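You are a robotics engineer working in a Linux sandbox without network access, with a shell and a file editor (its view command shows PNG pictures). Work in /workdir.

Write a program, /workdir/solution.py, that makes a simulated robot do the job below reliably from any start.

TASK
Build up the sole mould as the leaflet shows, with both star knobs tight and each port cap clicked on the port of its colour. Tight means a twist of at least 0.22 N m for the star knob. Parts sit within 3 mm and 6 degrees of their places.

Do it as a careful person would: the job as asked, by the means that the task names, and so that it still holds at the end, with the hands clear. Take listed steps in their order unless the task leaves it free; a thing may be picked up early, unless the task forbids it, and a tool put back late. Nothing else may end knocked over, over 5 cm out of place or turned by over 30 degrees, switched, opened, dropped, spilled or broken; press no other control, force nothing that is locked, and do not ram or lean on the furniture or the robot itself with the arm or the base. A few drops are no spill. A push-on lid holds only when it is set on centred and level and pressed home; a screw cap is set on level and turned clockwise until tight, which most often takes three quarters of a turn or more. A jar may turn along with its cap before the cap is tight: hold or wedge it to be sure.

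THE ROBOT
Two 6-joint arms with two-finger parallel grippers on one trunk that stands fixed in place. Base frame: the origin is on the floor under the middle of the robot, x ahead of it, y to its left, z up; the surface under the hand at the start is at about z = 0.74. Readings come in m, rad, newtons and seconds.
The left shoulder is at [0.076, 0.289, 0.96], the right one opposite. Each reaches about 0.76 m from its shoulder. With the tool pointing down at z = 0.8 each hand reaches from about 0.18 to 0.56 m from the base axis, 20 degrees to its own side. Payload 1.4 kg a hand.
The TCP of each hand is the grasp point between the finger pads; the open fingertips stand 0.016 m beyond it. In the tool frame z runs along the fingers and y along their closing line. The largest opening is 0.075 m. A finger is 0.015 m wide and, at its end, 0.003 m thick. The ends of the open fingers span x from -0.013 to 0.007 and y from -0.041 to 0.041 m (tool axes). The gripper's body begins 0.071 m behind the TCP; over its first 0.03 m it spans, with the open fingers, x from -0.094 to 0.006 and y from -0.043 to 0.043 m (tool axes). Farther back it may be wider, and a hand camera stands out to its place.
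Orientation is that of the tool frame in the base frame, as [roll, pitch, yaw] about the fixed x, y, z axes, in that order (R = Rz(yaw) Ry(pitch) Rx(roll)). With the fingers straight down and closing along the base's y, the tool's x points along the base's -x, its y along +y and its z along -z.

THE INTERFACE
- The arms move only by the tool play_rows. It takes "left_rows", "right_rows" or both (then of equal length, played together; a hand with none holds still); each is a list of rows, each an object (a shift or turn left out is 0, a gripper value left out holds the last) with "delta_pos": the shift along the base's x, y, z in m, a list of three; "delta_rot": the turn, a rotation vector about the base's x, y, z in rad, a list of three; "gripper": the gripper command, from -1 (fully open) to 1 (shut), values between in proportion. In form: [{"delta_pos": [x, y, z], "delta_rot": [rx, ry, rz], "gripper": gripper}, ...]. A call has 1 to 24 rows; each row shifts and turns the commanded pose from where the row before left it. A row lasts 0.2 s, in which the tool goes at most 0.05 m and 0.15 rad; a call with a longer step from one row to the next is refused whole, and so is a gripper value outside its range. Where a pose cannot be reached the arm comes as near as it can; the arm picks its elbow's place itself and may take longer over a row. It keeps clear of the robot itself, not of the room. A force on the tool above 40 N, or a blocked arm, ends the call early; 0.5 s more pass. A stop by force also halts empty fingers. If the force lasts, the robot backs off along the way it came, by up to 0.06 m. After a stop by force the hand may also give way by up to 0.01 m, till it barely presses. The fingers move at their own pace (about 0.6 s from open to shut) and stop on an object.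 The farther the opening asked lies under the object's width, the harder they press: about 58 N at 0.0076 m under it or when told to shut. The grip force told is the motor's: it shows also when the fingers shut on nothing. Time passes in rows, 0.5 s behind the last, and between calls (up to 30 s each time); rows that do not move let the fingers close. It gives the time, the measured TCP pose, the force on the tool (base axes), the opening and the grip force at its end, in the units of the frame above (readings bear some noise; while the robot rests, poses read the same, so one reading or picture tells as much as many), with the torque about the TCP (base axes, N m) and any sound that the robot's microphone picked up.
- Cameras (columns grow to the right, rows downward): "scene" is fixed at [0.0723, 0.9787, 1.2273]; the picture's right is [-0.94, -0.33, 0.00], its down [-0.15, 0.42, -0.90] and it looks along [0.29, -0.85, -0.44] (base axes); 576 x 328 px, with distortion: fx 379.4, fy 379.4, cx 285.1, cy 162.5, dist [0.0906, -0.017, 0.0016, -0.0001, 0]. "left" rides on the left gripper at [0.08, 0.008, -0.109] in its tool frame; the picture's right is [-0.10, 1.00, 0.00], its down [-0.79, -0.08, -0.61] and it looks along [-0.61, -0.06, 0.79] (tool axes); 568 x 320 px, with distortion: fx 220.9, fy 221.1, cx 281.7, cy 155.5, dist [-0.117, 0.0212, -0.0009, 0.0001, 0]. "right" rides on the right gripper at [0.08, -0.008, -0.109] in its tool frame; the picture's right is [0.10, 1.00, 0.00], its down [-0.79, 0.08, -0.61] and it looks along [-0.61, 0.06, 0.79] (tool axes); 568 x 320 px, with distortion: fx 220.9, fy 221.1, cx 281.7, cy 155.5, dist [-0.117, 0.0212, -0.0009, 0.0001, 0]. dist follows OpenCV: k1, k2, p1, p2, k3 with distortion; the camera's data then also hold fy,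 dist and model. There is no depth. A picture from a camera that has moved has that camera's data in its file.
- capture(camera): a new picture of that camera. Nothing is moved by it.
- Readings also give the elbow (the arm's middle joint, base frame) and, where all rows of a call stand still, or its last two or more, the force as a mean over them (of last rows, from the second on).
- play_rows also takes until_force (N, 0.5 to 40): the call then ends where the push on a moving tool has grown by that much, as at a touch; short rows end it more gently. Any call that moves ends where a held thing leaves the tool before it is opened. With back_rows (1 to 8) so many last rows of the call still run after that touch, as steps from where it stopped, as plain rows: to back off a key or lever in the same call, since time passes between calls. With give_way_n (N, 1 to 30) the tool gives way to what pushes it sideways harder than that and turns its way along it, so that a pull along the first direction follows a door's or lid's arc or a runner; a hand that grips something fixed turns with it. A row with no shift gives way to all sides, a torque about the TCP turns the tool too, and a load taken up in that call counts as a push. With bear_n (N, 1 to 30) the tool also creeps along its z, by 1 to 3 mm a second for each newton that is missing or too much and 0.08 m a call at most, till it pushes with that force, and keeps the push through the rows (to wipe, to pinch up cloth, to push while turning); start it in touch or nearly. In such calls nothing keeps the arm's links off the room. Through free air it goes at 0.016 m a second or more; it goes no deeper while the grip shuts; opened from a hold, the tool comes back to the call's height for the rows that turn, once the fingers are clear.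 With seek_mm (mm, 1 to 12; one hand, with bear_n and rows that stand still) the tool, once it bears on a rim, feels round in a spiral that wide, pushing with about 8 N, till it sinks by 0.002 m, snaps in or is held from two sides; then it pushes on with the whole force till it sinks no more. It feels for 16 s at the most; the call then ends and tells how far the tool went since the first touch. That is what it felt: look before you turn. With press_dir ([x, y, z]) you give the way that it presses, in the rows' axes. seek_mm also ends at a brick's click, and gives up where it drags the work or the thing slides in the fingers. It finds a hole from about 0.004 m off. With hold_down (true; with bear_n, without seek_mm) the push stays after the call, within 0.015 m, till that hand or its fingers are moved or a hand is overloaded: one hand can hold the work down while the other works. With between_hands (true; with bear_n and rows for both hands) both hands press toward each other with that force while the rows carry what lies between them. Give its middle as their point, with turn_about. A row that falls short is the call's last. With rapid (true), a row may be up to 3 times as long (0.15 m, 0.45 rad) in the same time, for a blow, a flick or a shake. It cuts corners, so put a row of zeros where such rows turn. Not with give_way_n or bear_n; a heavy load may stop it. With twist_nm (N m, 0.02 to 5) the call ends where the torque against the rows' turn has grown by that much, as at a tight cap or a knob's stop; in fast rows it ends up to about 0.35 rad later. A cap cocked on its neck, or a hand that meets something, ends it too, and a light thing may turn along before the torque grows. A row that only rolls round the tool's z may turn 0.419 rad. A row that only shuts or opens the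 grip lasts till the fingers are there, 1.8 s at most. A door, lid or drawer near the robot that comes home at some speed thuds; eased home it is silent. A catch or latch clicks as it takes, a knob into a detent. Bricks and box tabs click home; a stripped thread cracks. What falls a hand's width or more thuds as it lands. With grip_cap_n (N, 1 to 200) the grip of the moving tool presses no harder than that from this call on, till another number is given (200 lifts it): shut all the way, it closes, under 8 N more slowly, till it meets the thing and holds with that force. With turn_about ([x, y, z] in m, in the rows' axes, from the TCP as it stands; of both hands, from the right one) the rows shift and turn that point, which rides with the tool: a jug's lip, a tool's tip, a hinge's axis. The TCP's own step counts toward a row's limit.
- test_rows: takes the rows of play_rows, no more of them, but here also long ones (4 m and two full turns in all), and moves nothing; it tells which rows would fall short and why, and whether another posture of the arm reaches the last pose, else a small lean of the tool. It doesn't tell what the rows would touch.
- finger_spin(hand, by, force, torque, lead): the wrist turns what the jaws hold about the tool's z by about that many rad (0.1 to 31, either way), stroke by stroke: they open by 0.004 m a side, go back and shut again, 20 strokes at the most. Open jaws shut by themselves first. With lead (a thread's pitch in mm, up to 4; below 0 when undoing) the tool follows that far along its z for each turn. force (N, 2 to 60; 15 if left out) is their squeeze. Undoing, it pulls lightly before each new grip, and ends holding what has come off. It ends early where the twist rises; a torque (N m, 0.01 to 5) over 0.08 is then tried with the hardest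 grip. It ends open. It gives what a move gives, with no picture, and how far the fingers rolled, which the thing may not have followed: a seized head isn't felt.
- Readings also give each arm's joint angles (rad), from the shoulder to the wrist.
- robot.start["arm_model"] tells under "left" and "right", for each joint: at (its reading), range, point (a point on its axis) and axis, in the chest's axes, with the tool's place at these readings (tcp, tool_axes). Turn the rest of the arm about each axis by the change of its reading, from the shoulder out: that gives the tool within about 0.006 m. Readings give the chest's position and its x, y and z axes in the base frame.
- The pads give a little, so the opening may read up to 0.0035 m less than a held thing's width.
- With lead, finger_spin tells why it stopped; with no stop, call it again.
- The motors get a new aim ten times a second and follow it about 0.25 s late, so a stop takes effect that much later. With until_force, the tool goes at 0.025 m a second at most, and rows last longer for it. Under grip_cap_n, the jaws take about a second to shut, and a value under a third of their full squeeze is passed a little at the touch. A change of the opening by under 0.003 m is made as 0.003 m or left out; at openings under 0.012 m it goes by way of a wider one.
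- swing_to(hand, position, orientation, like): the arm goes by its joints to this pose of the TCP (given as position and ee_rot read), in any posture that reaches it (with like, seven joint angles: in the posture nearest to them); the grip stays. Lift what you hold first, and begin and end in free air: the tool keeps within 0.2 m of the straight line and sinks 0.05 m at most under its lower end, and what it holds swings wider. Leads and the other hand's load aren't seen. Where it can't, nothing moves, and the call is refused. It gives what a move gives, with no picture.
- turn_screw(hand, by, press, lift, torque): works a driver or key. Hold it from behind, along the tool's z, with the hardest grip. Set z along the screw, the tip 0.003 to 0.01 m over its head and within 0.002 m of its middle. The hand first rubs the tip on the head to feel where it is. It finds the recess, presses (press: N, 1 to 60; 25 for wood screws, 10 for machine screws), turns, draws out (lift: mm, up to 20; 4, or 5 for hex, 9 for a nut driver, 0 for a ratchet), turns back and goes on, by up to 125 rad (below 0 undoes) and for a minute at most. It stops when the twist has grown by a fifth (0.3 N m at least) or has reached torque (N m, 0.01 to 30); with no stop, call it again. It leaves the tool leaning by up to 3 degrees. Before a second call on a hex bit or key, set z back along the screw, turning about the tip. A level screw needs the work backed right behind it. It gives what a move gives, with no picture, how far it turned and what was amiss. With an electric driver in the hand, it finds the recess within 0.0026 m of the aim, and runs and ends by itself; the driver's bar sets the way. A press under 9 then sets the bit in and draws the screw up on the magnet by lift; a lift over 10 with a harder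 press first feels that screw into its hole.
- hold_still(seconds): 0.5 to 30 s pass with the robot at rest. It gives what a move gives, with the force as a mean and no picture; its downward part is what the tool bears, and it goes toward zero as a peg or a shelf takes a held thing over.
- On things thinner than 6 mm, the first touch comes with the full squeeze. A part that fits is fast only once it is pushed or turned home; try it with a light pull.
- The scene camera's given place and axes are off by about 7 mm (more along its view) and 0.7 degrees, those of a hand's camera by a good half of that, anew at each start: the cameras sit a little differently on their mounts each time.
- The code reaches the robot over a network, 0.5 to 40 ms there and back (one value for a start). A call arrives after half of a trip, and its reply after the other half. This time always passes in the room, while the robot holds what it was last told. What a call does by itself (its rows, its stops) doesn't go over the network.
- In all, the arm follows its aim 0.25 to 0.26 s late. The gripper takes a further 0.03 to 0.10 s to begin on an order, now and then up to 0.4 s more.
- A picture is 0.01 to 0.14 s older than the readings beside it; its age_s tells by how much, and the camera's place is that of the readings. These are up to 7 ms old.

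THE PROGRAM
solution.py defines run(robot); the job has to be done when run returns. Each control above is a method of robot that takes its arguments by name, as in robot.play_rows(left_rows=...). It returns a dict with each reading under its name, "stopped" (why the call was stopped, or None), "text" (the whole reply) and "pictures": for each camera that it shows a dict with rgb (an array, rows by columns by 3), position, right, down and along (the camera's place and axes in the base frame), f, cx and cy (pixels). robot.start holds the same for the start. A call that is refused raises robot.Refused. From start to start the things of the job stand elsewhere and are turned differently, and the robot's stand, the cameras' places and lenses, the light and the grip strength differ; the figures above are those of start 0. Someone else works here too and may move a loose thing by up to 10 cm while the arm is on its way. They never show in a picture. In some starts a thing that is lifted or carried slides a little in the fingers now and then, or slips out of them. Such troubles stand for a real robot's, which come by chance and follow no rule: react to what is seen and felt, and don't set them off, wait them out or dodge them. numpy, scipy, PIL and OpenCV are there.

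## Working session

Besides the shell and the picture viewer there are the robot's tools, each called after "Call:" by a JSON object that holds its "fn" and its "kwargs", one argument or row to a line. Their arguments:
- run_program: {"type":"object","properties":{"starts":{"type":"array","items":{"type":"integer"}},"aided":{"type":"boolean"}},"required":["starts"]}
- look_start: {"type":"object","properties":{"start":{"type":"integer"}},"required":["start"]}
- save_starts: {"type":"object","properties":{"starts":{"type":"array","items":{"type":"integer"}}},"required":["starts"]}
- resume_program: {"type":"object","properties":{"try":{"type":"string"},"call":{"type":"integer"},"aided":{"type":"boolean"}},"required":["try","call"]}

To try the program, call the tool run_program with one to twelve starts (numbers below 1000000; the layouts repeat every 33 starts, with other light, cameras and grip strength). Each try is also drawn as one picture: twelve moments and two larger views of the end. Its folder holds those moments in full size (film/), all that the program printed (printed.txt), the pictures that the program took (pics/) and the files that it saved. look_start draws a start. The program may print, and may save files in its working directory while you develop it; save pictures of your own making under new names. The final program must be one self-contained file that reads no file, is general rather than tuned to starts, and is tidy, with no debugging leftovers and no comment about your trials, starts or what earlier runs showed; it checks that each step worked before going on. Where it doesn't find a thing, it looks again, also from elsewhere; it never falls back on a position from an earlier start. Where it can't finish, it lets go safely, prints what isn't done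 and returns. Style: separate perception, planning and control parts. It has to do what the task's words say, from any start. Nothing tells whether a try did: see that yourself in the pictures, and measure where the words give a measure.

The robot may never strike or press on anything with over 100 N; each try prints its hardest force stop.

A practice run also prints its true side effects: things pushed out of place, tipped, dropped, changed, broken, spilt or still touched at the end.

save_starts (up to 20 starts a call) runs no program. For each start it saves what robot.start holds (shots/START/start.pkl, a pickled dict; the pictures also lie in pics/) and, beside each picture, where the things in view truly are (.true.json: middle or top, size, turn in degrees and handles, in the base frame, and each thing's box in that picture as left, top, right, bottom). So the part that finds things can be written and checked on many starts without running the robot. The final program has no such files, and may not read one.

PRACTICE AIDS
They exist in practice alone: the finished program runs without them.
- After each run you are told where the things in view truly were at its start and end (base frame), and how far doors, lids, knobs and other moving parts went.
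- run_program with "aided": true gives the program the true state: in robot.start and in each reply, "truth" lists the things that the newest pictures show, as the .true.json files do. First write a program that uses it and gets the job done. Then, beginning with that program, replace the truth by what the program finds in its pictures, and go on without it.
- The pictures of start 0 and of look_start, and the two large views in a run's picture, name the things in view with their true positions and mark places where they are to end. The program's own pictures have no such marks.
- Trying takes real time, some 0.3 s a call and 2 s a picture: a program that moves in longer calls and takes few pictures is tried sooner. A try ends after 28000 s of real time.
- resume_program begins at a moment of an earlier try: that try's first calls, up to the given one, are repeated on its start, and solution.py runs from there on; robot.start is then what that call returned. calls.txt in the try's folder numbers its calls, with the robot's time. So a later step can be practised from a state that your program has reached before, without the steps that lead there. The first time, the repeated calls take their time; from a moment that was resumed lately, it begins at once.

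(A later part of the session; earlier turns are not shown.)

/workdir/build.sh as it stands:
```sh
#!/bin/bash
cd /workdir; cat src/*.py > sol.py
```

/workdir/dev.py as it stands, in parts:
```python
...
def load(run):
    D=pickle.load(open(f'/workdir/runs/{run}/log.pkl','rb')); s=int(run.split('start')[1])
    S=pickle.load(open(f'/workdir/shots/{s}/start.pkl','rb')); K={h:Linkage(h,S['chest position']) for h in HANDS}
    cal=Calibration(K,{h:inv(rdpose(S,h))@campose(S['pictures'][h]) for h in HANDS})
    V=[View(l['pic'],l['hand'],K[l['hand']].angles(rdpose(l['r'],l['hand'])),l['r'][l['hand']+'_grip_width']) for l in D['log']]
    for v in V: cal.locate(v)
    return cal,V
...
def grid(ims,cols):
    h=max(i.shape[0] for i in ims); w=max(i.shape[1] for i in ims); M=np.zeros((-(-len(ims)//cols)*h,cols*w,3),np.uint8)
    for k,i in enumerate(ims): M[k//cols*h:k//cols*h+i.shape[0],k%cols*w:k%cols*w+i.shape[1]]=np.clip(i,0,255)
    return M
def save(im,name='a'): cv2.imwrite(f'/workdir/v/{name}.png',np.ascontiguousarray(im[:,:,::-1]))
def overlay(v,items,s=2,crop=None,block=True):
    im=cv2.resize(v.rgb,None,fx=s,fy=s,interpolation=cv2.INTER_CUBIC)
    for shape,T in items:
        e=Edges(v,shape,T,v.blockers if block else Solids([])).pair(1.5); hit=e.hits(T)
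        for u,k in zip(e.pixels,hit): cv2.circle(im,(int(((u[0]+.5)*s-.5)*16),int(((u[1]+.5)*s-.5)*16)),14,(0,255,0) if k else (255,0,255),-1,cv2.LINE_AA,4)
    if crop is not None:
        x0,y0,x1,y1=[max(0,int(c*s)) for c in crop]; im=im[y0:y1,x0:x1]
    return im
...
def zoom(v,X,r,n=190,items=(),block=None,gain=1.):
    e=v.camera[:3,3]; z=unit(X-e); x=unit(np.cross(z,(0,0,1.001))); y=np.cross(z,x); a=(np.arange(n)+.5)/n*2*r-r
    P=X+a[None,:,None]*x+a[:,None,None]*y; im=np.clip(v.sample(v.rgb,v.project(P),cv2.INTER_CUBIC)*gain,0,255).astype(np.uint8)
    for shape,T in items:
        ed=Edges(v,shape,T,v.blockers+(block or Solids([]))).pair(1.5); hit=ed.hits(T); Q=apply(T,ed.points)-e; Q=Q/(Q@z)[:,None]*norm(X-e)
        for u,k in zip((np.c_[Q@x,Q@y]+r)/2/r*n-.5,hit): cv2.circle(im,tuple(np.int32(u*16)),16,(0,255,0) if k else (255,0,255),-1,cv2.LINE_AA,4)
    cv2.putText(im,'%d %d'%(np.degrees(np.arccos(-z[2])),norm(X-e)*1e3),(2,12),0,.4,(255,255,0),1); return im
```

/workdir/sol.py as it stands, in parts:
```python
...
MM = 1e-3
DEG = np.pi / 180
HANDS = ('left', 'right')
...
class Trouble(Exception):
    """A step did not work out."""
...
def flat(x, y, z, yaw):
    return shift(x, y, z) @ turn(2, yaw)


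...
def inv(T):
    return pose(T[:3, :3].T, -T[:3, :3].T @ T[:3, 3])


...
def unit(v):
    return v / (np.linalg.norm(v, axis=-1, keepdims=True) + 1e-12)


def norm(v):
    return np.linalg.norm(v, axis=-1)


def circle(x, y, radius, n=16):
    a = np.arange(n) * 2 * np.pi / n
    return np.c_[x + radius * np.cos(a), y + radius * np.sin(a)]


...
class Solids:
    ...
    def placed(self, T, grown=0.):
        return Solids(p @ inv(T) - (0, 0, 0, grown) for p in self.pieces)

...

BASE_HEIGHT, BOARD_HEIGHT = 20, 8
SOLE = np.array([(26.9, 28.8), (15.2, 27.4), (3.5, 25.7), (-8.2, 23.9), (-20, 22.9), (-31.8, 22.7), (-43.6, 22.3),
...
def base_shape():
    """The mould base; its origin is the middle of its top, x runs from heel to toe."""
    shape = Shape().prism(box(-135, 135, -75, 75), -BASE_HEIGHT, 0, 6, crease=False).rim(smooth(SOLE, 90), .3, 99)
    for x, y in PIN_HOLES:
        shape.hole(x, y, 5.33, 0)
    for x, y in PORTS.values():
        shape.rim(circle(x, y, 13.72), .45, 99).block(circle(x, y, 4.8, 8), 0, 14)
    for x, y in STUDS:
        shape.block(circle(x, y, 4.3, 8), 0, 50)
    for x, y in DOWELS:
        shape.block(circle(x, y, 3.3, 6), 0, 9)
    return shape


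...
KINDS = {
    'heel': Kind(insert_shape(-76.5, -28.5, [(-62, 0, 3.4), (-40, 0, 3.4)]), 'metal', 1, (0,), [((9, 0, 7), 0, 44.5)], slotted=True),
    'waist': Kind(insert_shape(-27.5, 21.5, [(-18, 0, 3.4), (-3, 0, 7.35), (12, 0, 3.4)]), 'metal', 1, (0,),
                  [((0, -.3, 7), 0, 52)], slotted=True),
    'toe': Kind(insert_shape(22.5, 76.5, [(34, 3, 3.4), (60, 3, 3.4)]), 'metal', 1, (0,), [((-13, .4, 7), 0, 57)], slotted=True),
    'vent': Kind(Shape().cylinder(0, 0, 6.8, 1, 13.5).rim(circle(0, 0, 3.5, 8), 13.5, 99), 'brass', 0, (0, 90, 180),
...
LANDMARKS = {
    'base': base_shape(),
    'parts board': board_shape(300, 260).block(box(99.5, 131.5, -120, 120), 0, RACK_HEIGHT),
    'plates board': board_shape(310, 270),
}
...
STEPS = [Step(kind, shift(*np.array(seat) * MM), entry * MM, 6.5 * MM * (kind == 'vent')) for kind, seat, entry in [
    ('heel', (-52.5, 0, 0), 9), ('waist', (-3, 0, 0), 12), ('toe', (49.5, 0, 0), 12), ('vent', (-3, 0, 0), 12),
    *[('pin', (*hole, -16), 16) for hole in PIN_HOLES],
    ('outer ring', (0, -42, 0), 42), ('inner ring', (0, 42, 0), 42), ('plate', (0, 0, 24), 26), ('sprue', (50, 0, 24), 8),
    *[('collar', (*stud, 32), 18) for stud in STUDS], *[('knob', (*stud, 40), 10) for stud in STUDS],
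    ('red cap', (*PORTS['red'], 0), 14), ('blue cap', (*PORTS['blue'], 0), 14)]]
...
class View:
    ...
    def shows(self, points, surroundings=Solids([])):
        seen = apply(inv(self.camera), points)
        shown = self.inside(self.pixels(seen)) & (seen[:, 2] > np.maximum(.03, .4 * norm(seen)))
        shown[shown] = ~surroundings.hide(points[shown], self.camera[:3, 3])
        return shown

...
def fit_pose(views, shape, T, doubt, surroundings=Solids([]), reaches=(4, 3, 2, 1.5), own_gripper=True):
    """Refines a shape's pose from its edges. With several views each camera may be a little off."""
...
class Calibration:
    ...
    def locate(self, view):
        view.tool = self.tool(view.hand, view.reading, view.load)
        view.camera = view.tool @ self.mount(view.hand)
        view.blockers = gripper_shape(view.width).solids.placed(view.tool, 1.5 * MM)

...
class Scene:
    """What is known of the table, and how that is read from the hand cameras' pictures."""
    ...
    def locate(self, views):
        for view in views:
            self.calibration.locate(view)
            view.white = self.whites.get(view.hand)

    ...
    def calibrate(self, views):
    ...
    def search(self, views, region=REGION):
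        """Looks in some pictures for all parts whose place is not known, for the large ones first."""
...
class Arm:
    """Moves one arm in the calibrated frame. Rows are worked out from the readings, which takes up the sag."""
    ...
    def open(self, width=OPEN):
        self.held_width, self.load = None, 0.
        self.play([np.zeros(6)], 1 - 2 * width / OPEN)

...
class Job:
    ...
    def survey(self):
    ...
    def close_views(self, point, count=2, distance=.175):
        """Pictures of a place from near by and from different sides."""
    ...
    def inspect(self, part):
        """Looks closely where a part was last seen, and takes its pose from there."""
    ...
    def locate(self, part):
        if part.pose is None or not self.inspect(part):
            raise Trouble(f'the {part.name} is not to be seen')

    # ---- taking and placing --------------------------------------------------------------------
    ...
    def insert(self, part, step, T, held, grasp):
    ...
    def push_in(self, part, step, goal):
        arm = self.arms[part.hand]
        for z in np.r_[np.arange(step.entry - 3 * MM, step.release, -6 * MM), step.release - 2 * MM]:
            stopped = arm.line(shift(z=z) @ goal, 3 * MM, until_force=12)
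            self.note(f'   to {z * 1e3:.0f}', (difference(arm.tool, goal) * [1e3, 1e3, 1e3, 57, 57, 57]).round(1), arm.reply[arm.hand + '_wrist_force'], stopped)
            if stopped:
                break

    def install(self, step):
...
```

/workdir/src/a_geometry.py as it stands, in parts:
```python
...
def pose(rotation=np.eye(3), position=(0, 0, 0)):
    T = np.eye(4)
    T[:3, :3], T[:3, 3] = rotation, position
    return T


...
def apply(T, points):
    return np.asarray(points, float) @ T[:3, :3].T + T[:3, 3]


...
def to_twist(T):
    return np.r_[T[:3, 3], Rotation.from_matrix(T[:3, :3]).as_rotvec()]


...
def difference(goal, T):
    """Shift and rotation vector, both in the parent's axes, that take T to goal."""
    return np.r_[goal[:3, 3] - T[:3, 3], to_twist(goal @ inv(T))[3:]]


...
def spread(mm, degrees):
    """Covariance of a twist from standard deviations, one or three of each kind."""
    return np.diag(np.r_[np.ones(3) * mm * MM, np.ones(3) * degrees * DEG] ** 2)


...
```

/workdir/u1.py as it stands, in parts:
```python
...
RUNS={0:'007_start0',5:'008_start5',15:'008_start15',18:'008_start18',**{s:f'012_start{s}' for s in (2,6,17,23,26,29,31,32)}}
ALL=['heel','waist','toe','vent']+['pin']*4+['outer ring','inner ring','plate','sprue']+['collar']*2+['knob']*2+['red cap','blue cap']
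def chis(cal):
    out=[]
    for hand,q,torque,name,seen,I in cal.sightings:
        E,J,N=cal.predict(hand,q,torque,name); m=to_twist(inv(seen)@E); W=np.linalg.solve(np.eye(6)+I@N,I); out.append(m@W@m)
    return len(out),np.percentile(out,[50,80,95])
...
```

```bash
cd /workdir && cat dev.py u1.py u2.py u4.py; cat runs/013_start0/log.txt | head -50; ls runs/013_start0 runs/013_start0/film
```

```text
import pickle, json, time, glob
from sol import *
np.set_printoptions(precision=1,suppress=True,linewidth=200)
def rdpose(r,h): return pose(Rotation.from_euler('xyz',r[h+'_ee_rot']).as_matrix(),r[h+'_position'])
def campose(p):
    U,_,V=np.linalg.svd(np.array([p['right'],p['down'],p['along']],float).T); return pose(U@V,p['position'])
def load(run):
    D=pickle.load(open(f'/workdir/runs/{run}/log.pkl','rb')); s=int(run.split('start')[1])
    S=pickle.load(open(f'/workdir/shots/{s}/start.pkl','rb')); K={h:Linkage(h,S['chest position']) for h in HANDS}
    cal=Calibration(K,{h:inv(rdpose(S,h))@campose(S['pictures'][h]) for h in HANDS})
    V=[View(l['pic'],l['hand'],K[l['hand']].angles(rdpose(l['r'],l['hand'])),l['r'][l['hand']+'_grip_width']) for l in D['log']]
    for v in V: cal.locate(v)
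    return cal,V
def truth(s):
    out={}
    for f in glob.glob(f'/workdir/shots/{s%33}/pics/*.true.json'):
        for t in json.load(open(f))['things']: out[(t['name'],tuple(t['centre']))]=t
    return list(out.values())
def grid(ims,cols):
    h=max(i.shape[0] for i in ims); w=max(i.shape[1] for i in ims); M=np.zeros((-(-len(ims)//cols)*h,cols*w,3),np.uint8)
    for k,i in enumerate(ims): M[k//cols*h:k//cols*h+i.shape[0],k%cols*w:k%cols*w+i.shape[1]]=np.clip(i,0,255)
    return M
def save(im,name='a'): cv2.imwrite(f'/workdir/v/{name}.png',np.ascontiguousarray(im[:,:,::-1]))
def overlay(v,items,s=2,crop=None,block=True):
    im=cv2.resize(v.rgb,None,fx=s,fy=s,interpolation=cv2.INTER_CUBIC)
    for shape,T in items:
        e=Edges(v,shape,T,v.blockers if block else Solids([])).pair(1.5); hit=e.hits(T)
        for u,k in zip(e.pixels,hit): cv2.circle(im,(int(((u[0]+.5)*s-.5)*16),int(((u[1]+.5)*s-.5)*16)),14,(0,255,0) if k else (255,0,255),-1,cv2.LINE_AA,4)
    if crop is not None:
        x0,y0,x1,y1=[max(0,int(c*s)) for c in crop]; im=im[y0:y1,x0:x1]
    return im
def around(v,T,shape,m=12):
    u=v.project(apply(T,np.vstack(shape.corners))); return (*(u.min(0)-m),*(u.max(0)+m))
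def zoom(v,X,r,n=190,items=(),block=None,gain=1.):
    e=v.camera[:3,3]; z=unit(X-e); x=unit(np.cross(z,(0,0,1.001))); y=np.cross(z,x); a=(np.arange(n)+.5)/n*2*r-r
    P=X+a[None,:,None]*x+a[:,None,None]*y; im=np.clip(v.sample(v.rgb,v.project(P),cv2.INTER_CUBIC)*gain,0,255).astype(np.uint8)
    for shape,T in items:
        ed=Edges(v,shape,T,v.blockers+(block or Solids([]))).pair(1.5); hit=ed.hits(T); Q=apply(T,ed.points)-e; Q=Q/(Q@z)[:,None]*norm(X-e)
        for u,k in zip((np.c_[Q@x,Q@y]+r)/2/r*n-.5,hit): cv2.circle(im,tuple(np.int32(u*16)),16,(0,255,0) if k else (255,0,255),-1,cv2.LINE_AA,4)
    cv2.putText(im,'%d %d'%(np.degrees(np.arccos(-z[2])),norm(X-e)*1e3),(2,12),0,.4,(255,255,0),1); return im
from dev import *
import sys
RUNS={0:'007_start0',5:'008_start5',15:'008_start15',18:'008_start18',**{s:f'012_start{s}' for s in (2,6,17,23,26,29,31,32)}}
ALL=['heel','waist','toe','vent']+['pin']*4+['outer ring','inner ring','plate','sprue']+['collar']*2+['knob']*2+['red cap','blue cap']
def chis(cal):
    out=[]
    for hand,q,torque,name,seen,I in cal.sightings:
        E,J,N=cal.predict(hand,q,torque,name); m=to_twist(inv(seen)@E); W=np.linalg.solve(np.eye(6)+I@N,I); out.append(m@W@m)
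    return len(out),np.percentile(out,[50,80,95])
def gets(s): return pickle.load(open(f'v/sc_{s}.pkl','rb'))
if __name__=='__main__':
  for s in map(int,sys.argv[1:]):
    t=time.time(); cal,V=load(RUNS[s]); sc=Scene(cal,ALL); sc.calibrate(V)
    print(s,len(V),'leaflet',None if sc.leaflet is None else (sc.leaflet[:2,3]*1e3,round(yaw_of(sc.leaflet)/DEG)),round(time.time()-t))
    pickle.dump((sc,V),open(f'v/sc_{s}.pkl','wb'))
from u1 import *
TN={'heel insert':'heel','waist insert':'waist','toe insert':'toe','vent plug':'vent','guide pin':'pin','outer side ring':'outer ring','inner side ring':'inner ring','core plate':'plate','sprue bush':'sprue','clamp collar':'collar','star knob':'knob','red port cap':'red cap','blue port cap':'blue cap'}
def true_things(s,sc):
    tr=truth(s); b=[t for t in tr if t['name']=='mould base'][0]; G=sc.base@inv(flat(*b['centre'][:2],.76,b['yaw']*DEG))
    return [(TN[t['name']],apply(G,t['centre']),t) for t in tr if t['name'] in TN]
if __name__=='__main__':
  for s in map(int,sys.argv[2:]):
    sc,V=gets(s); sc.find_table(V); sc.parts=[Part(k) for k in ALL]; t=time.time(); sc.search(V); tt=true_things(s,sc); line=[]
    for p in sc.parts:
        if p.pose is None: line.append(p.name+' MISSING'); continue
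        m=apply(p.pose,p.kind.middle); c=[(norm(m-x),t_) for n,x,t_ in tt if n==p.name]; f=[f for n,f in sc.debug if f.pose is p.pose][0]
        d,t_=min(c,key=lambda c:c[0]) if c else (1,None)
        e='?' if d>.03 else f"{d*1e3:.1f}"+(f"/tilt{lean_of(p.pose)/DEG:.0f}({t_['tilt']})" if abs(lean_of(p.pose)/DEG-t_['tilt'])>2 or t_['tilt']>2 else '')
        if (e=='?' and 'cap' not in p.name and p.name not in('knob','collar')) or d>.005 and e!='?' or 'tilt' in e or not p.kind.accepts(f,.06): line.append(f'{p.name[:5]} {e} {f.share*100:.0f} {f.paint*100:.0f} {f.contrast*100:.0f}')
    used=[p.pose for p in sc.parts if p.pose is not None]
    wrong=sorted([(f.share,f.paint,f.contrast,n) for n,f in sc.debug if not any(f.pose is u for u in used) and f.paint>.2 and not any(p.name==n and p.pose is not None and norm(apply(p.pose,p.kind.middle)-apply(f.pose,p.kind.middle))<.006 for p in sc.parts)],reverse=True)[:3]
    print(s,f'{time.time()-t:.0f}s',' | '.join(line),'\n   false:',' '.join(f'{n} {a*100:.0f} {b*100:.0f} {c*100:.0f};' for a,b,c,n in wrong))
    pickle.dump((sc,V),open(f'v/sc_{s}.pkl','wb'))
from u2 import *
def az(T): return f"t{np.arctan2(-T[2,0],-T[2,2])/DEG:.0f} y{np.arctan2(-T[0,1],T[1,1])/DEG:.0f}"
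for s in map(int,sys.argv[1:]):
    sc,V=gets(s); print('start',s,sc.base[:2,3]*1e3,round(yaw_of(sc.base)/DEG))
    for st in STEPS:
        c=[p for p in sc.parts if p.name==st.kind and p.seat is None and p.pose is not None]
        if not c: print('  ',st.kind,'missing'); continue
        p=c[0]; line=''; t=time.time()
        try:
            for leg in range(4):
                r=Route(Planner(sc,p),p,sc.base@shift(z=st.release)@st.seat); h,T,g=r.pick(); seat,P=r.put(h,g)
                line+=f" | {h[0]} {r.total:.1f} d{np.sqrt(g.cost)*16:.0f} {az(T@g.tool)} -> {'SEAT' if seat else (P[:2,3]*1e3).round()} {az(P@g.tool)}"
                if seat: break
                pit=min((0,90,180),key=lambda a:abs(a*DEG-lean_of(P))); m=apply(P,p.kind.middle)
                p.pose=p.kind.resting(m[0],m[1],apply(P,p.kind.corners)[:,2].min(),np.arctan2(-P[1,2],-P[0,2]) if pit==90 else yaw_of(P),pit*DEG)
        except Trouble as e: line+=' TROUBLE '+str(e)
        p.seat=st.seat; print('  ',st.kind,f'{time.time()-t:.1f}s',line)
[60]   inspect heel 0.97 0.96 paint 0.93 lean 0 [ 0.7  0.  -1. ]
[60] heel left cost 4.8 tilt 8
[63]   before 0.99 [-1.2 -0.8  0.1  0.  -0.1 -0.1]
[67]   at grasp [-0.1 -0.1 -0.   0.  -0.1 -0.2]
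[68]   width 0.0443 0.0445 58.5
[70]   in hand 0.76 [-0.2 -0.1 -0.2  0.7  0.1 -0.1] width 0.0443 base [-0.4  0.   1.6  0.1  0.1  0. ]
[73]   in hand 0.95 [ 0.1  0.1 -0.1 -0.2 -0.5 -0.1] width 0.0443 base [-0.2 -0.   0.  -0.1  0.  -0. ]
[78]   set down [-0.6  0.5 -0.   0.2  0.3 -0.1]
[84]   inspect heel 1.00 1.00 paint 0.91 lean 0 [ 0.8  0.2 -0.7]
[84] heel left cost 0.7 tilt 0
[87]   before 1.00 [ 0.7  0.2  0.1  0.  -0.   0.1]
[91]   at grasp [-0.1  0.  -0.5  0.4  0.  -0.2]
[92]   width 0.045 0.0445 58.1
[94]   in hand 0.94 [ 0.4  0.2 -0.3 -0.1 -0.4  0. ] width 0.045 base [0.  0.4 1.4 0.2 0.  0. ]
[97]   in hand 0.94 [ 0.1 -0.  -0.2 -0.  -0.1  0.1] width 0.045 base [-0.6  0.2  1.3 -0.   0.   0.1]
[99]   in hand 0.85 [ 0.1 -0.  -0.1 -0.1  0.2  0.2] width 0.045 base [-0.1  0.1  1.3 -0.1 -0.  -0. ]
[103]   over seat [ 1.  -1.  -1.   0.1 -0.2 -0.1]
[104]    to 6 [-0.5  0.4  9.4 -0.2  0.  -0.3] [-1.2, 0.6, -0.8] None
[105]    to 0 [ 1.1  0.4  0.5 -0.1  0.1  0.1] [-4.1, 1.8, 0.6] None
[106]    to -2 [ 0.9 -0.4 -0.3  0.1 -0.1  0.2] [4.4, -2.2, -0.7] None
[113]   inspect waist 0.03 None paint 0.00 lean 0 [-0.5  1.2 -0. ]
[113] Traceback (most recent call last):
  File "/workdir/devrun.py", line 24, in guarded
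    try: f()
         ~^^
  File "solution.py", line 7, in f
    for step in STEPS[:8]: job.install(step)
                           ~~~~~~~~~~~^^^^^^
  File "/workdir/sol.py", line 1813, in install
    self.locate(part)
    ~~~~~~~~~~~^^^^^^
  File "/workdir/sol.py", line 1723, in locate
    raise Trouble(f'the {part.name} is not to be seen')
sol.Trouble: the waist is not to be seen

runs/013_start0:
calls.txt
film
film.png
kept.pkl
log.txt
pics
printed.txt
scene.pkl
solution.py
texts.txt

runs/013_start0/film:
00_0s.png
01_11s.png
02_17s.png
03_29s.png
04_40s.png
05_80s.png
06_87s.png
07_102s.png
08_115s.png
09_131s.png
10_139s.png
11_150s.png
```

View /workdir/runs/013_start0/film.png

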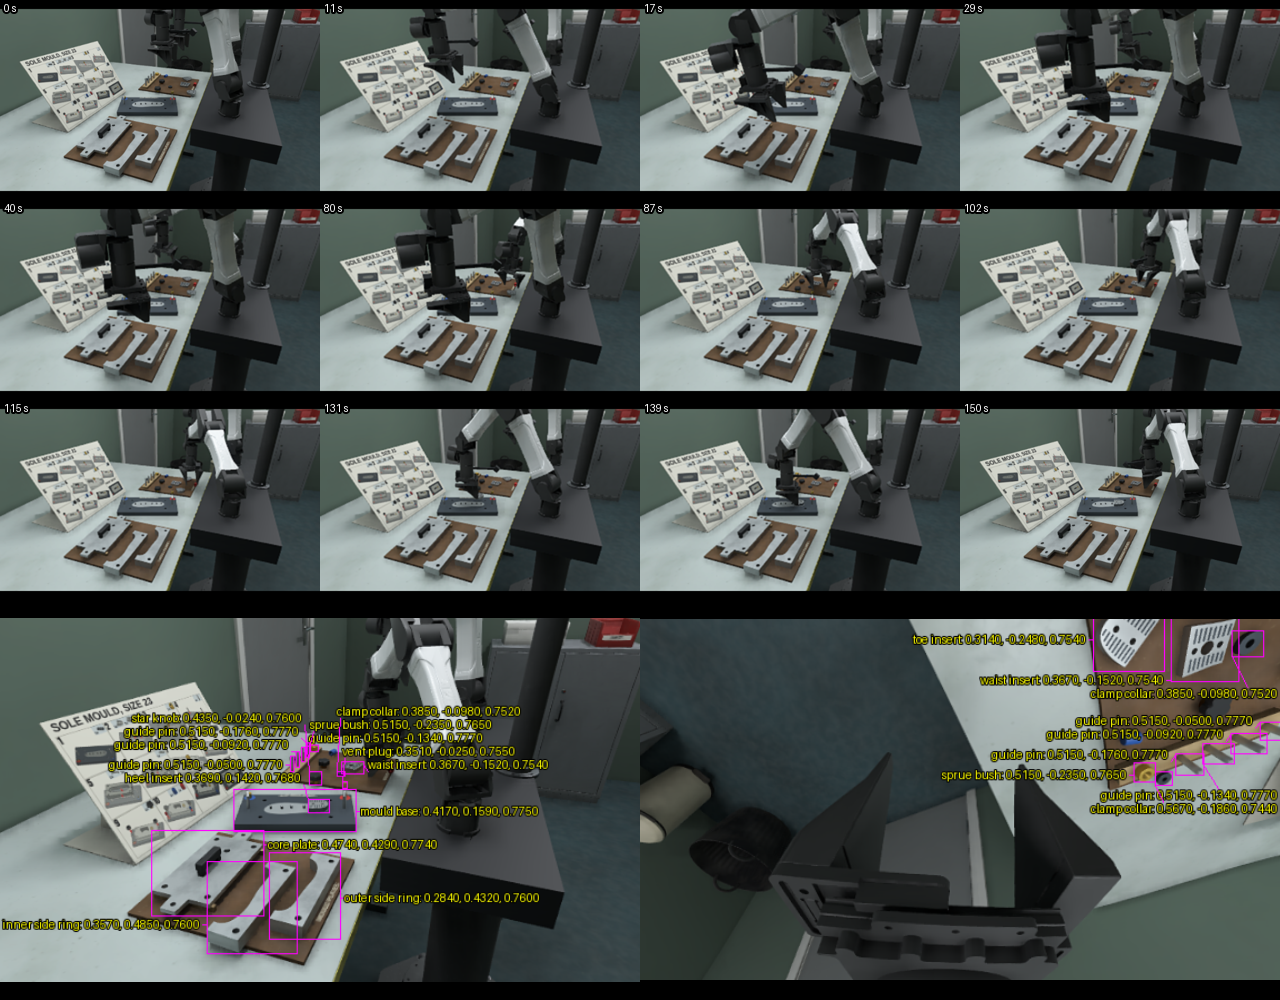

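```bash
cd /workdir && tail -20 runs/013_start0/texts.txt | cut -c1-500; tail -5 runs/013_start0/calls.txt | cut -c1-300; cat shots/0/pics/000_scene.true.json | head -c 3000
```

```text
88 play_rows [('left_rows', 1)] None | left joints allow a turn about the tool's z of: [3.491, -0.524]
89 play_rows [('left_rows', 2)] None | left joints allow a turn about the tool's z of: [3.491, -0.524]
90 play_rows [('left_rows', 4)] None | left joints allow a turn about the tool's z of: [3.491, -0.524]
91 play_rows [('left_rows', 1)] None | left joints allow a turn about the tool's z of: [3.491, -0.524]
92 play_rows [('left_rows', 1), ('grip_cap_n', 60)] None | left joints allow a turn about the tool's z of: [3.491, -0.524]
93 play_rows [('left_rows', 6)] None | left joints allow a turn about the tool's z of: [3.491, -0.524]
95 play_rows [('left_rows', 21)] None | left joints allow a turn about the tool's z of: [2.967, -1.222]
96 play_rows [('left_rows', 4)] None | left joints allow a turn about the tool's z of: [2.967, -1.222]
98 play_rows [('left_rows', 2)] None | left joints allow a turn about the tool's z of: [2.967, -1.222]
100 play_rows [('left_rows', 1)] None | left joints allow a turn about the tool's z of: [2.967, -1.222]
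101 play_rows [('left_rows', 1)] None | left joints allow a turn about the tool's z of: [2.967, -1.222]
102 play_rows [('left_rows', 1)] None | left joints allow a turn about the tool's z of: [2.967, -1.222]
103 play_rows [('left_rows', 1)] None | left joints allow a turn about the tool's z of: [2.967, -1.222]
104 play_rows [('left_rows', 2), ('until_force', 12)] None | left joints allow a turn about the tool's z of: [2.967, -1.222]
105 play_rows [('left_rows', 4), ('until_force', 12)] None | left joints allow a turn about the tool's z of: [2.967, -1.222]
106 play_rows [('left_rows', 1), ('until_force', 12)] None | left joints allow a turn about the tool's z of: [2.967, -1.222]
108 play_rows [('left_rows', 1)] None | left joints allow a turn about the tool's z of: [2.967, -1.222]
109 play_rows [('left_rows', 5)] None | left joints allow a turn about the tool's z of: [2.967, -1.222]
110 play_rows [('left_rows', 6)] None | left joints allow a turn about the tool's z of: [3.316, -0.873]
112 play_rows [('left_rows', 23)] None | left joints allow a turn about the tool's z of: [0.175, -4.014]
109 142.7 s play_rows
110 144.5 s play_rows
111 144.5 s capture
112 149.7 s play_rows
113 149.7 s capture
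{"time_s": 0.0, "things": [{"name": "mould base", "centre": [0.417, 0.159, 0.775], "size": [0.27, 0.15, 0.07], "yaw": 19.0, "tilt": 0, "foot_top_z": [0.74, 0.81], "box": [210, 154, 320, 192]}, {"name": "outer side ring", "centre": [0.284, 0.432, 0.76], "size": [0.19, 0.055, 0.024], "yaw": -91.0, "tilt": 0, "foot_top_z": [0.748, 0.772], "box": [242, 211, 306, 289]}, {"name": "inner side ring", "centre": [0.357, 0.485, 0.76], "size": [0.19, 0.055, 0.024], "yaw": 86.0, "tilt": 0, "foot_top_z": [0.748, 0.772], "box": [186, 219, 267, 302]}, {"name": "core plate", "centre": [0.474, 0.429, 0.774], "size": [0.254, 0.11, 0.043], "yaw": -91.0, "tilt": 0, "foot_top_z": [0.753, 0.796], "box": [136, 191, 237, 268]}, {"name": "heel insert", "centre": [0.256, -0.055, 0.754], "size": [0.047, 0.046, 0.012], "yaw": -180.0, "tilt": 0, "foot_top_z": [0.748, 0.76], "box": [336, 146, 353, 157]}, {"name": "waist insert", "centre": [0.312, -0.15, 0.754], "size": [0.049, 0.057, 0.012], "yaw": -90.0, "tilt": 0, "foot_top_z": [0.748, 0.76], "box": [324, 131, 343, 142]}, {"name": "toe insert", "centre": [0.314, -0.248, 0.754], "size": [0.053, 0.058, 0.012], "yaw": -139.0, "tilt": 0, "foot_top_z": [0.748, 0.76], "box": [328, 122, 345, 132]}, {"name": "vent plug", "centre": [0.351, -0.025, 0.755], "size": [0.014, 0.014, 0.014], "yaw": 126.0, "tilt": 0, "foot_top_z": [0.748, 0.761], "box": [308, 147, 312, 153]}, {"name": "guide pin", "centre": [0.515, -0.05, 0.777], "size": [0.01, 0.01, 0.058], "yaw": -90.0, "tilt": 0, "foot_top_z": [0.748, 0.806], "box": [261, 124, 264, 138]}, {"name": "guide pin", "centre": [0.515, -0.092, 0.777], "size": [0.01, 0.01, 0.058], "yaw": -90.0, "tilt": 0, "foot_top_z": [0.748, 0.806], "box": [266, 120, 269, 134]}, {"name": "guide pin", "centre": [0.515, -0.134, 0.777], "size":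 [0.01, 0.01, 0.058], "yaw": -90.0, "tilt": 0, "foot_top_z": [0.748, 0.806], "box": [271, 116, 274, 129]}, {"name": "guide pin", "centre": [0.515, -0.176, 0.777], "size": [0.01, 0.01, 0.058], "yaw": -90.0, "tilt": 0, "foot_top_z": [0.748, 0.806], "box": [275, 112, 278, 125]}, {"name": "sprue bush", "centre": [0.515, -0.235, 0.765], "size": [0.024, 0.024, 0.022], "yaw": -90.0, "tilt": 0, "foot_top_z": [0.754, 0.776], "box": [279, 114, 286, 120]}, {"name": "clamp collar", "centre": [0.385, -0.098, 0.752], "size": [0.024, 0.024, 0.008], "yaw": -90.0, "tilt": 0, "foot_top_z": [0.748, 0.756], "box": [303, 138, 310, 142]}, {"name": "clamp collar", "centre": [0.567, -0.186, 0.744], "size": [0.024, 0.024, 0.008], "yaw": -56.0, "tilt": 0, "foot_top_z": [0.74, 0.748]}, {"name": "star knob", "centre": [0.435, -0.024, 0.76], "size": [0.034, 0.034, 0.025], "yaw": 116.0, "tilt": 0, "foot_top_z": [0.748, 0.773], "box": [278, 138, 290, 150]}]}
```

```bash
cd /workdir && cat > kv.py <<'EOF'
from dev import *
import sys
def kept(run):
    f=open(glob.glob(f'/workdir/runs/{run}*')[0]+'/kept.pkl','rb'); out=[]
    while True:
        try: out.append(pickle.load(f))
        except EOFError: return out
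def scene(run): return pickle.load(open(glob.glob(f'/workdir/runs/{run}*')[0]+'/scene.pkl','rb'))
if __name__=='__main__':
    K=kept(sys.argv[1])
    if len(sys.argv)==2: print([(k[0],k[1],k[2]) for k in K])
    else:
        ims=[]; full='f' in sys.argv; bare='b' in sys.argv
        for n,tag,name,V,T in K:
            if str(n) in sys.argv[2:]:
                kind=KINDS[name]
                for v in V:
                    items=[] if bare else [(kind.shape,T)]
                    if full: ims.append(overlay(v,items,1))
                    else: ims.append(zoom(v,apply(T,kind.middle),max(.022,kind.radius*1.4),300,items))
                    cv2.putText(ims[-1],f'{n} {tag}',(2,28),0,.45,(255,255,0),1)
        save(grid(ims,2 if full else 4))
EOF
export OMP_NUM_THREADS=1; python kv.py 013; python kv.py 013 70 99 107 111 113 f b; ls runs/013_start0/pics | tail -8
```

```text
[(60, 'inspect', 'heel'), (63, 'before', 'heel'), (70, 'hand', 'heel'), (73, 'hand', 'heel'), (84, 'inspect', 'heel'), (87, 'before', 'heel'), (94, 'hand', 'heel'), (97, 'hand', 'heel'), (99, 'hand', 'heel'), (107, 'seated', 'heel'), (113, 'inspect', 'waist')]
115_left.json
115_left.png
124_left.json
124_left.png
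128_left.json
128_left.png
131_left.json
131_left.png
```

View /workdir/v/a.png

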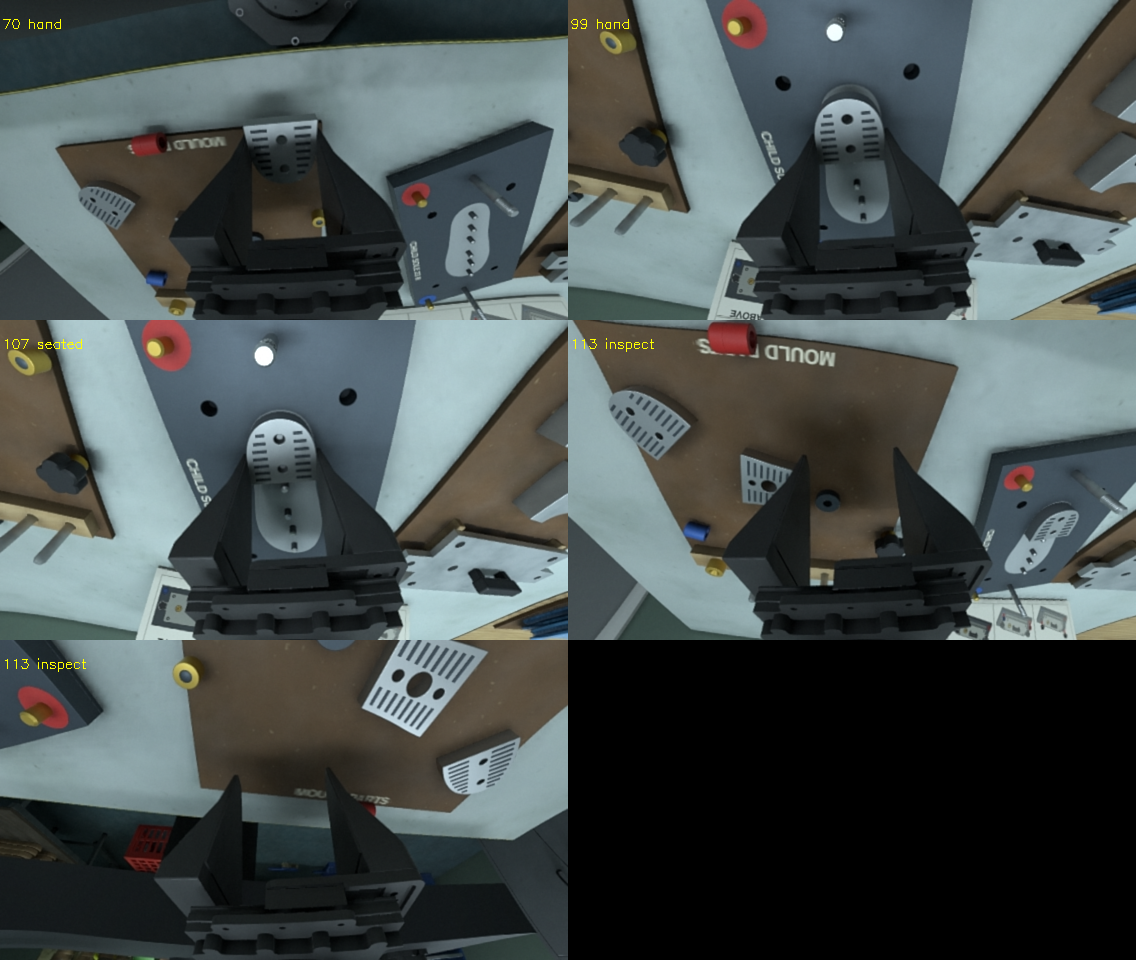

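```bash
cd /workdir && export OMP_NUM_THREADS=1; cat > w1.py <<'EOF'
from kv import *
K=kept('013'); sc=scene('013')
v=K[-1][3][0]; sc.locate([v])
fb=fit_pose([v],LANDMARKS['base'],sc.base,spread(2,.5)); print(fb.hits,fb.edges,difference(fb.pose,sc.base)*1e3)
T=fb.pose@STEPS[0].seat
f=fit_pose([v],KINDS['heel'].shape,T,spread(2,2)); print(f.hits,f.edges,to_twist(inv(T)@f.pose)*[1e3,1e3,1e3,57,57,57])
v2=K[-2][3][0]; v3=K[-3][3][0]
save(grid([zoom(v,T[:3,3],.045,400),zoom(v,T[:3,3],.045,400,[(KINDS['heel'].shape,T),(LANDMARKS['base'],fb.pose)]),zoom(v2,T[:3,3],.045,400),zoom(v3,T[:3,3],.045,400),zoom(v3,apply(T,(.06,0,0)),.035,400),zoom(v2,apply(T,(.06,0,0)),.035,400)],3))
EOF
python w1.py; sed -n 1,12p runs/013_start0/printed.txt | cut -c1-300
```

```text
171 197 [-0.1  0.8  0.8 -0.6  0.3  3.7]
86 101 [ 1.5  0.9 -0.7  0.5 -0.3  0. ]
EXC
```

View /workdir/v/a.png

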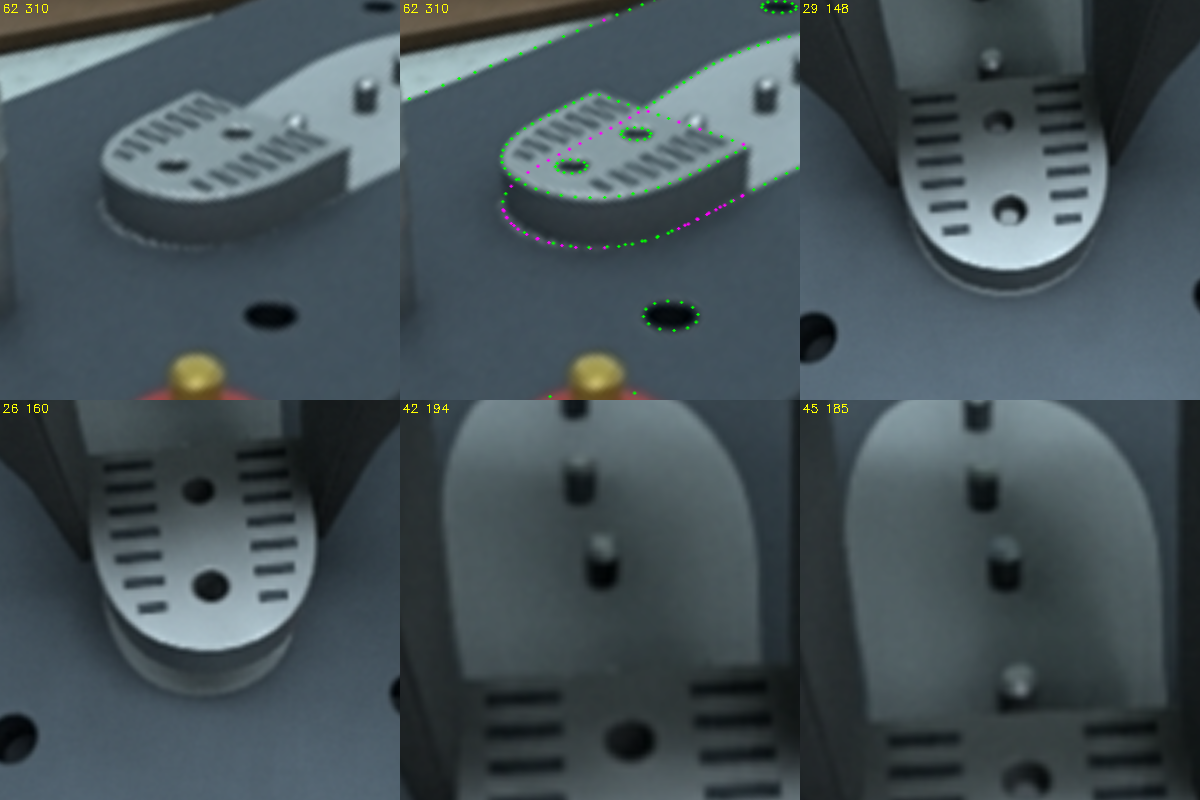

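```bash
cd /workdir && export OMP_NUM_THREADS=1 OPENBLAS_NUM_THREADS=1; cat > w2.py <<'EOF'
from u1 import *
import sol
s=int(sys.argv[1])
for H in (20,21,22,23):
    sol.BASE_HEIGHT=H; LANDMARKS['base']=base_shape()
    cal,V=load(RUNS[s]); sc=Scene(cal,ALL); keep=cal.carry_on; cal.carry_on=lambda d:None; sc.calibrate(V)
    hits=np.array([[(lambda f:(f.hits,f.edges))(fit_pose([v],LANDMARKS['base'],sc.base,spread(.3,.1),reaches=(2,1.5))) for v in V]]).sum(1)
    print(s,H,chis(cal),hits)
EOF
(python w2.py 2; python w2.py 23) & (python w2.py 26; python w2.py 32); wait
```

```text
26 20 (72, array([ 6.5, 15.8, 27.6])) [[4840 5158]]
26 21 (72, array([ 4.9, 14. , 31.8])) [[4844 5158]]
26 22 (71, array([ 4.1, 14. , 33.8])) [[4656 5154]]
26 23 (59, array([ 4.8, 12.7, 28.8])) [[4502 5149]]
2 20 (68, array([ 7.2, 15.5, 31. ])) [[4490 4689]]
2 21 (64, array([ 6.6, 13.7, 38.7])) [[4538 4684]]
2 22 (56, array([ 4.4, 12. , 32.5])) [[4277 4683]]
2 23 (58, array([ 6.1, 15.1, 33.4])) [[4094 4676]]
32 20 (69, array([ 9.4, 15.6, 26.4])) [[4772 5090]]
32 21 (69, array([ 6.2, 12.7, 26.8])) [[4869 5087]]
32 22 (69, array([ 5. , 11.6, 31.5])) [[4782 5083]]
32 23 (56, array([ 6. , 15.5, 37. ])) [[4644 5085]]
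23 20 (58, array([ 6.5, 13.6, 38. ])) [[4939 5321]]
23 21 (57, array([ 6. , 13.3, 29.6])) [[4908 5324]]
23 22 (57, array([ 6.2, 14.3, 36. ])) [[4659 5325]]
23 23 (58, array([ 5. , 16.8, 32.7])) [[4411 5328]]
```

```bash
cd /workdir && export OMP_NUM_THREADS=1 OPENBLAS_NUM_THREADS=1; cat > w2.py <<'EOF'
from u1 import *
import sol
s=int(sys.argv[1])
for H,TH in ((22,19),(22,20),(22,21)):
    sol.BASE_HEIGHT=TH; LANDMARKS['base']=base_shape(); sol.BASE_HEIGHT=H
    cal,V=load(RUNS[s]); sc=Scene(cal,ALL); keep=cal.carry_on; cal.carry_on=lambda d:None; sc.calibrate(V)
    hits=np.array([[(lambda f:(f.hits,f.edges))(fit_pose([v],LANDMARKS['base'],sc.base,spread(.3,.1),reaches=(2,1.5))) for v in V]]).sum(1)
    print(s,H,TH,chis(cal),hits)
    if TH==20 and s==26:
        P=[apply(sc.base,p) for p in ((.135,.075,-.015),(-.135,.075,-.015),(.135,-.075,-.015),(-.135,-.075,-.015))]
        ims=[]
        for X in P:
            c=[v for v in V if v.shows(X[None],v.blockers+LANDMARKS['base'].solids.placed(sc.base,-.001))[0]]
            c.sort(key=lambda v:norm(v.camera[:3,3]-X)/np.sqrt(1-unit(v.camera[:3,3]-X)[2]**2))
            ims+=[zoom(v,X,.035,280,[(LANDMARKS['base'],sc.base)][:k],gain=1.5) for v in c[:1] for k in (0,1)]
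        save(grid(ims,4))
EOF
(python w2.py 2; python w2.py 23) & (python w2.py 26; python w2.py 32); wait
```

```text
26 22 19 (71, array([ 4.3, 15.1, 31.7])) [[4790 5151]]
26 22 20 (72, array([ 3.1, 12.8, 32.5])) [[4852 5153]]
26 22 21 (71, array([ 3.8, 12.3, 34.4])) [[4839 5155]]
2 22 19 (68, array([ 6. , 12.1, 24.2])) [[4555 4686]]
2 22 20 (57, array([ 4.5, 10.2, 28.6])) [[4575 4685]]
2 22 21 (57, array([ 4.8, 11.5, 30.7])) [[4537 4679]]
32 22 19 (69, array([ 5.4, 12.4, 32.9])) [[4950 5086]]
32 22 20 (69, array([ 4.5, 10.9, 32.5])) [[4943 5086]]
32 22 21 (69, array([ 5.3, 11.4, 30.3])) [[4916 5083]]
23 22 19 (57, array([ 5.1, 12.8, 31.9])) [[4920 5322]]
23 22 20 (58, array([ 4.5, 13.1, 31.2])) [[4940 5319]]
23 22 21 (57, array([ 5.7, 13.7, 32.3])) [[4868 5325]]
```

View /workdir/v/a.png

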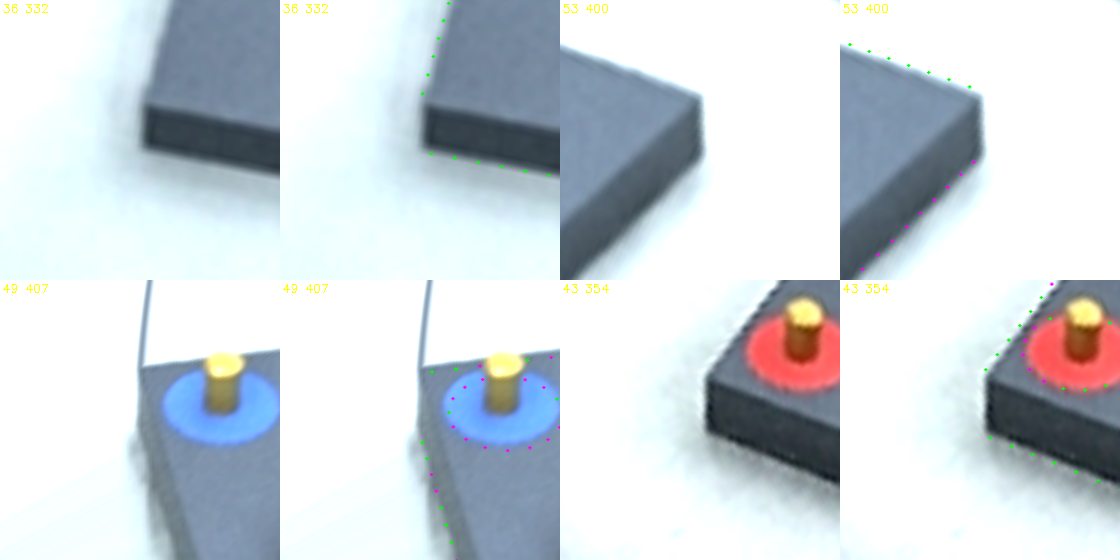

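```bash
cd /workdir && export OMP_NUM_THREADS=1 OPENBLAS_NUM_THREADS=1; python - <<'EOF'
import re
def sub(f,a,b):
    s=open(f).read(); assert s.count(a)==1,(f,a,s.count(a)); open(f,'w').write(s.replace(a,b))
sub('src/c_mould.py','BASE_HEIGHT, BOARD_HEIGHT = 20, 8','BASE_HEIGHT, BOARD_HEIGHT = 22, 8')
sub('src/c_mould.py','-BASE_HEIGHT, 0, 6, crease=False','-20, 0, 6, crease=False')
sub('src/c_mould.py','circle(x, y, 4.3, 8), 0, 50','circle(x, y, 4.3, 8), 0, 48')
sub('src/h_job.py','''        if part.pose is None or not self.inspect(part):
            raise Trouble(f'the {part.name} is not to be seen')
''','''        spot = None if part.pose is None else apply(part.pose, part.kind.middle)
        if part.pose is not None and self.inspect(part):
            return
        if spot is not None:
            self.scene.search(self.close_views(spot, 4, .25), (spot[0] - .14, spot[0] + .14, spot[1] - .14, spot[1] + .14))
            if part.pose is not None and self.inspect(part):
                return
        raise Trouble(f'the {part.name} is not to be seen')
''')
sub('src/h_job.py',"step.release - 2 * MM]:","step.release - 2 * MM, step.release - 6 * MM]:")
EOF
cat > sub.py <<'EOF'
def sub(f,a,b):
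    f='/workdir/src/'+f+'.py' if '.' not in f else f
    s=open(f).read(); assert s.count(a)==1,(f,a,s.count(a)); open(f,'w').write(s.replace(a,b))
EOF
cat > devrun.py <<'EOF'
"""Dev harness: logs calls and kept views."""
import sys,pickle,time,traceback,os,glob,re
os.environ['OMP_NUM_THREADS']=os.environ['OPENBLAS_NUM_THREADS']='1'
from sol import *
cv2.setNumThreads(1)
np.set_printoptions(precision=1,suppress=True,linewidth=200)
TN={'heel':'heel insert','waist':'waist insert','toe':'toe insert','vent':'vent plug','pin':'guide pin','outer ring':'outer side ring','inner ring':'inner side ring','plate':'core plate','sprue':'sprue bush','collar':'clamp collar','knob':'star knob','red cap':'red port cap','blue cap':'blue port cap'}
class Spy:
    def __init__(s,r): s.r=r; s.start=r.start; s.Refused=r.Refused; s.f=open('texts.txt','w'); s.n=0; s.truth=None; s.last=None
    def __getattr__(s,name):
        def f(**k):
            out=getattr(s.r,name)(**k); s.n+=1; s.truth=out.get('truth',s.truth)
            if name!='capture':
                s.last=out; h=k.get('hand') or ('left' if 'left_rows' in k else 'right')
                t=out['text']; t=' '.join(l for l in t.split('\n') if not l.startswith(('left_','right_','chest','clock','left joints allow','right joints allow')))
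                s.f.write(f"{s.n} {name} {[(a,len(b) if a.endswith('rows') else b) for a,b in k.items()]} {out.get('stopped')} F{out.get(h+'_wrist_force')} M{out.get(h+'_moment')} w{out.get(h+'_grip_width')} | {t[:400]}\n"); s.f.flush()
            return out
        return f
class DevJob(Job):
    def __init__(s,robot,resume=None):
        s.spy=Spy(robot); s.out=open('log.txt','w'); s.k=open('kept.pkl','wb')
        if resume is None: Job.__init__(s,s.spy); return
        run,n=resume; d=pickle.load(open(glob.glob(f'/workdir/runs/{run}*')[0]+f'/snap{n}.pkl','rb'))
        s.__dict__.update(d); s.spy.n=n; s.arms={h:Arm(s.spy,h,s.scene.calibration) for h in HANDS}
        for p in s.scene.parts: p.kind=KINDS[p.name]
    def note(s,*w): print(f'[{s.spy.n}]',*w,file=s.out,flush=True)
    def keep(s,*t): pickle.dump((s.spy.n,*t),s.k); s.k.flush()
    def snap(s,name=None):
        if name: pickle.dump(s.scene,open(name+'.pkl','wb'))
        else: pickle.dump({k:v for k,v in s.__dict__.items() if k not in('spy','out','k','arms')},open(f'snap{s.spy.n}.pkl','wb')); s.note('snap')
    def truly(s,name):
        s.spy.capture(camera='scene'); tr=s.spy.truth
        if not tr: return
        tr=tr['things'] if isinstance(tr,dict) else tr
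        b=[t for t in tr if t['name']=='mould base']
        if not b: return
        B=flat(*b[0]['centre'][:2],.762,b[0]['yaw']*DEG)
        for t in tr:
            x=apply(inv(B),t['centre'])*1e3
            if t['name']==TN[name] and abs(x[0])<140 and abs(x[1])<80: s.note('  TRUE',name,x,'z',(np.array(t['foot_top_z'])-.762)*1e3,'tilt',t['tilt'],'yaw',t['yaw']-b[0]['yaw'],{k:v for k,v in t.items() if k not in('name','centre','yaw','tilt','foot_top_z','box')})
def guarded(job,f):
    try: f()
    except Exception: job.note(traceback.format_exc()[-700:]); print('EXC')
    job.snap('scene')
EOF
cat > solution.py <<'EOF'
import sys; sys.path.insert(0,'/workdir')
from devrun import *
def run(robot):
    job=DevJob(robot)
    def f():
        job.survey(); job.snap()
        for step in STEPS[:14]:
            job.install(step); job.truly(step.kind); job.snap()
    guarded(job,f)
EOF
./build.sh
```

```text
(no output)
```

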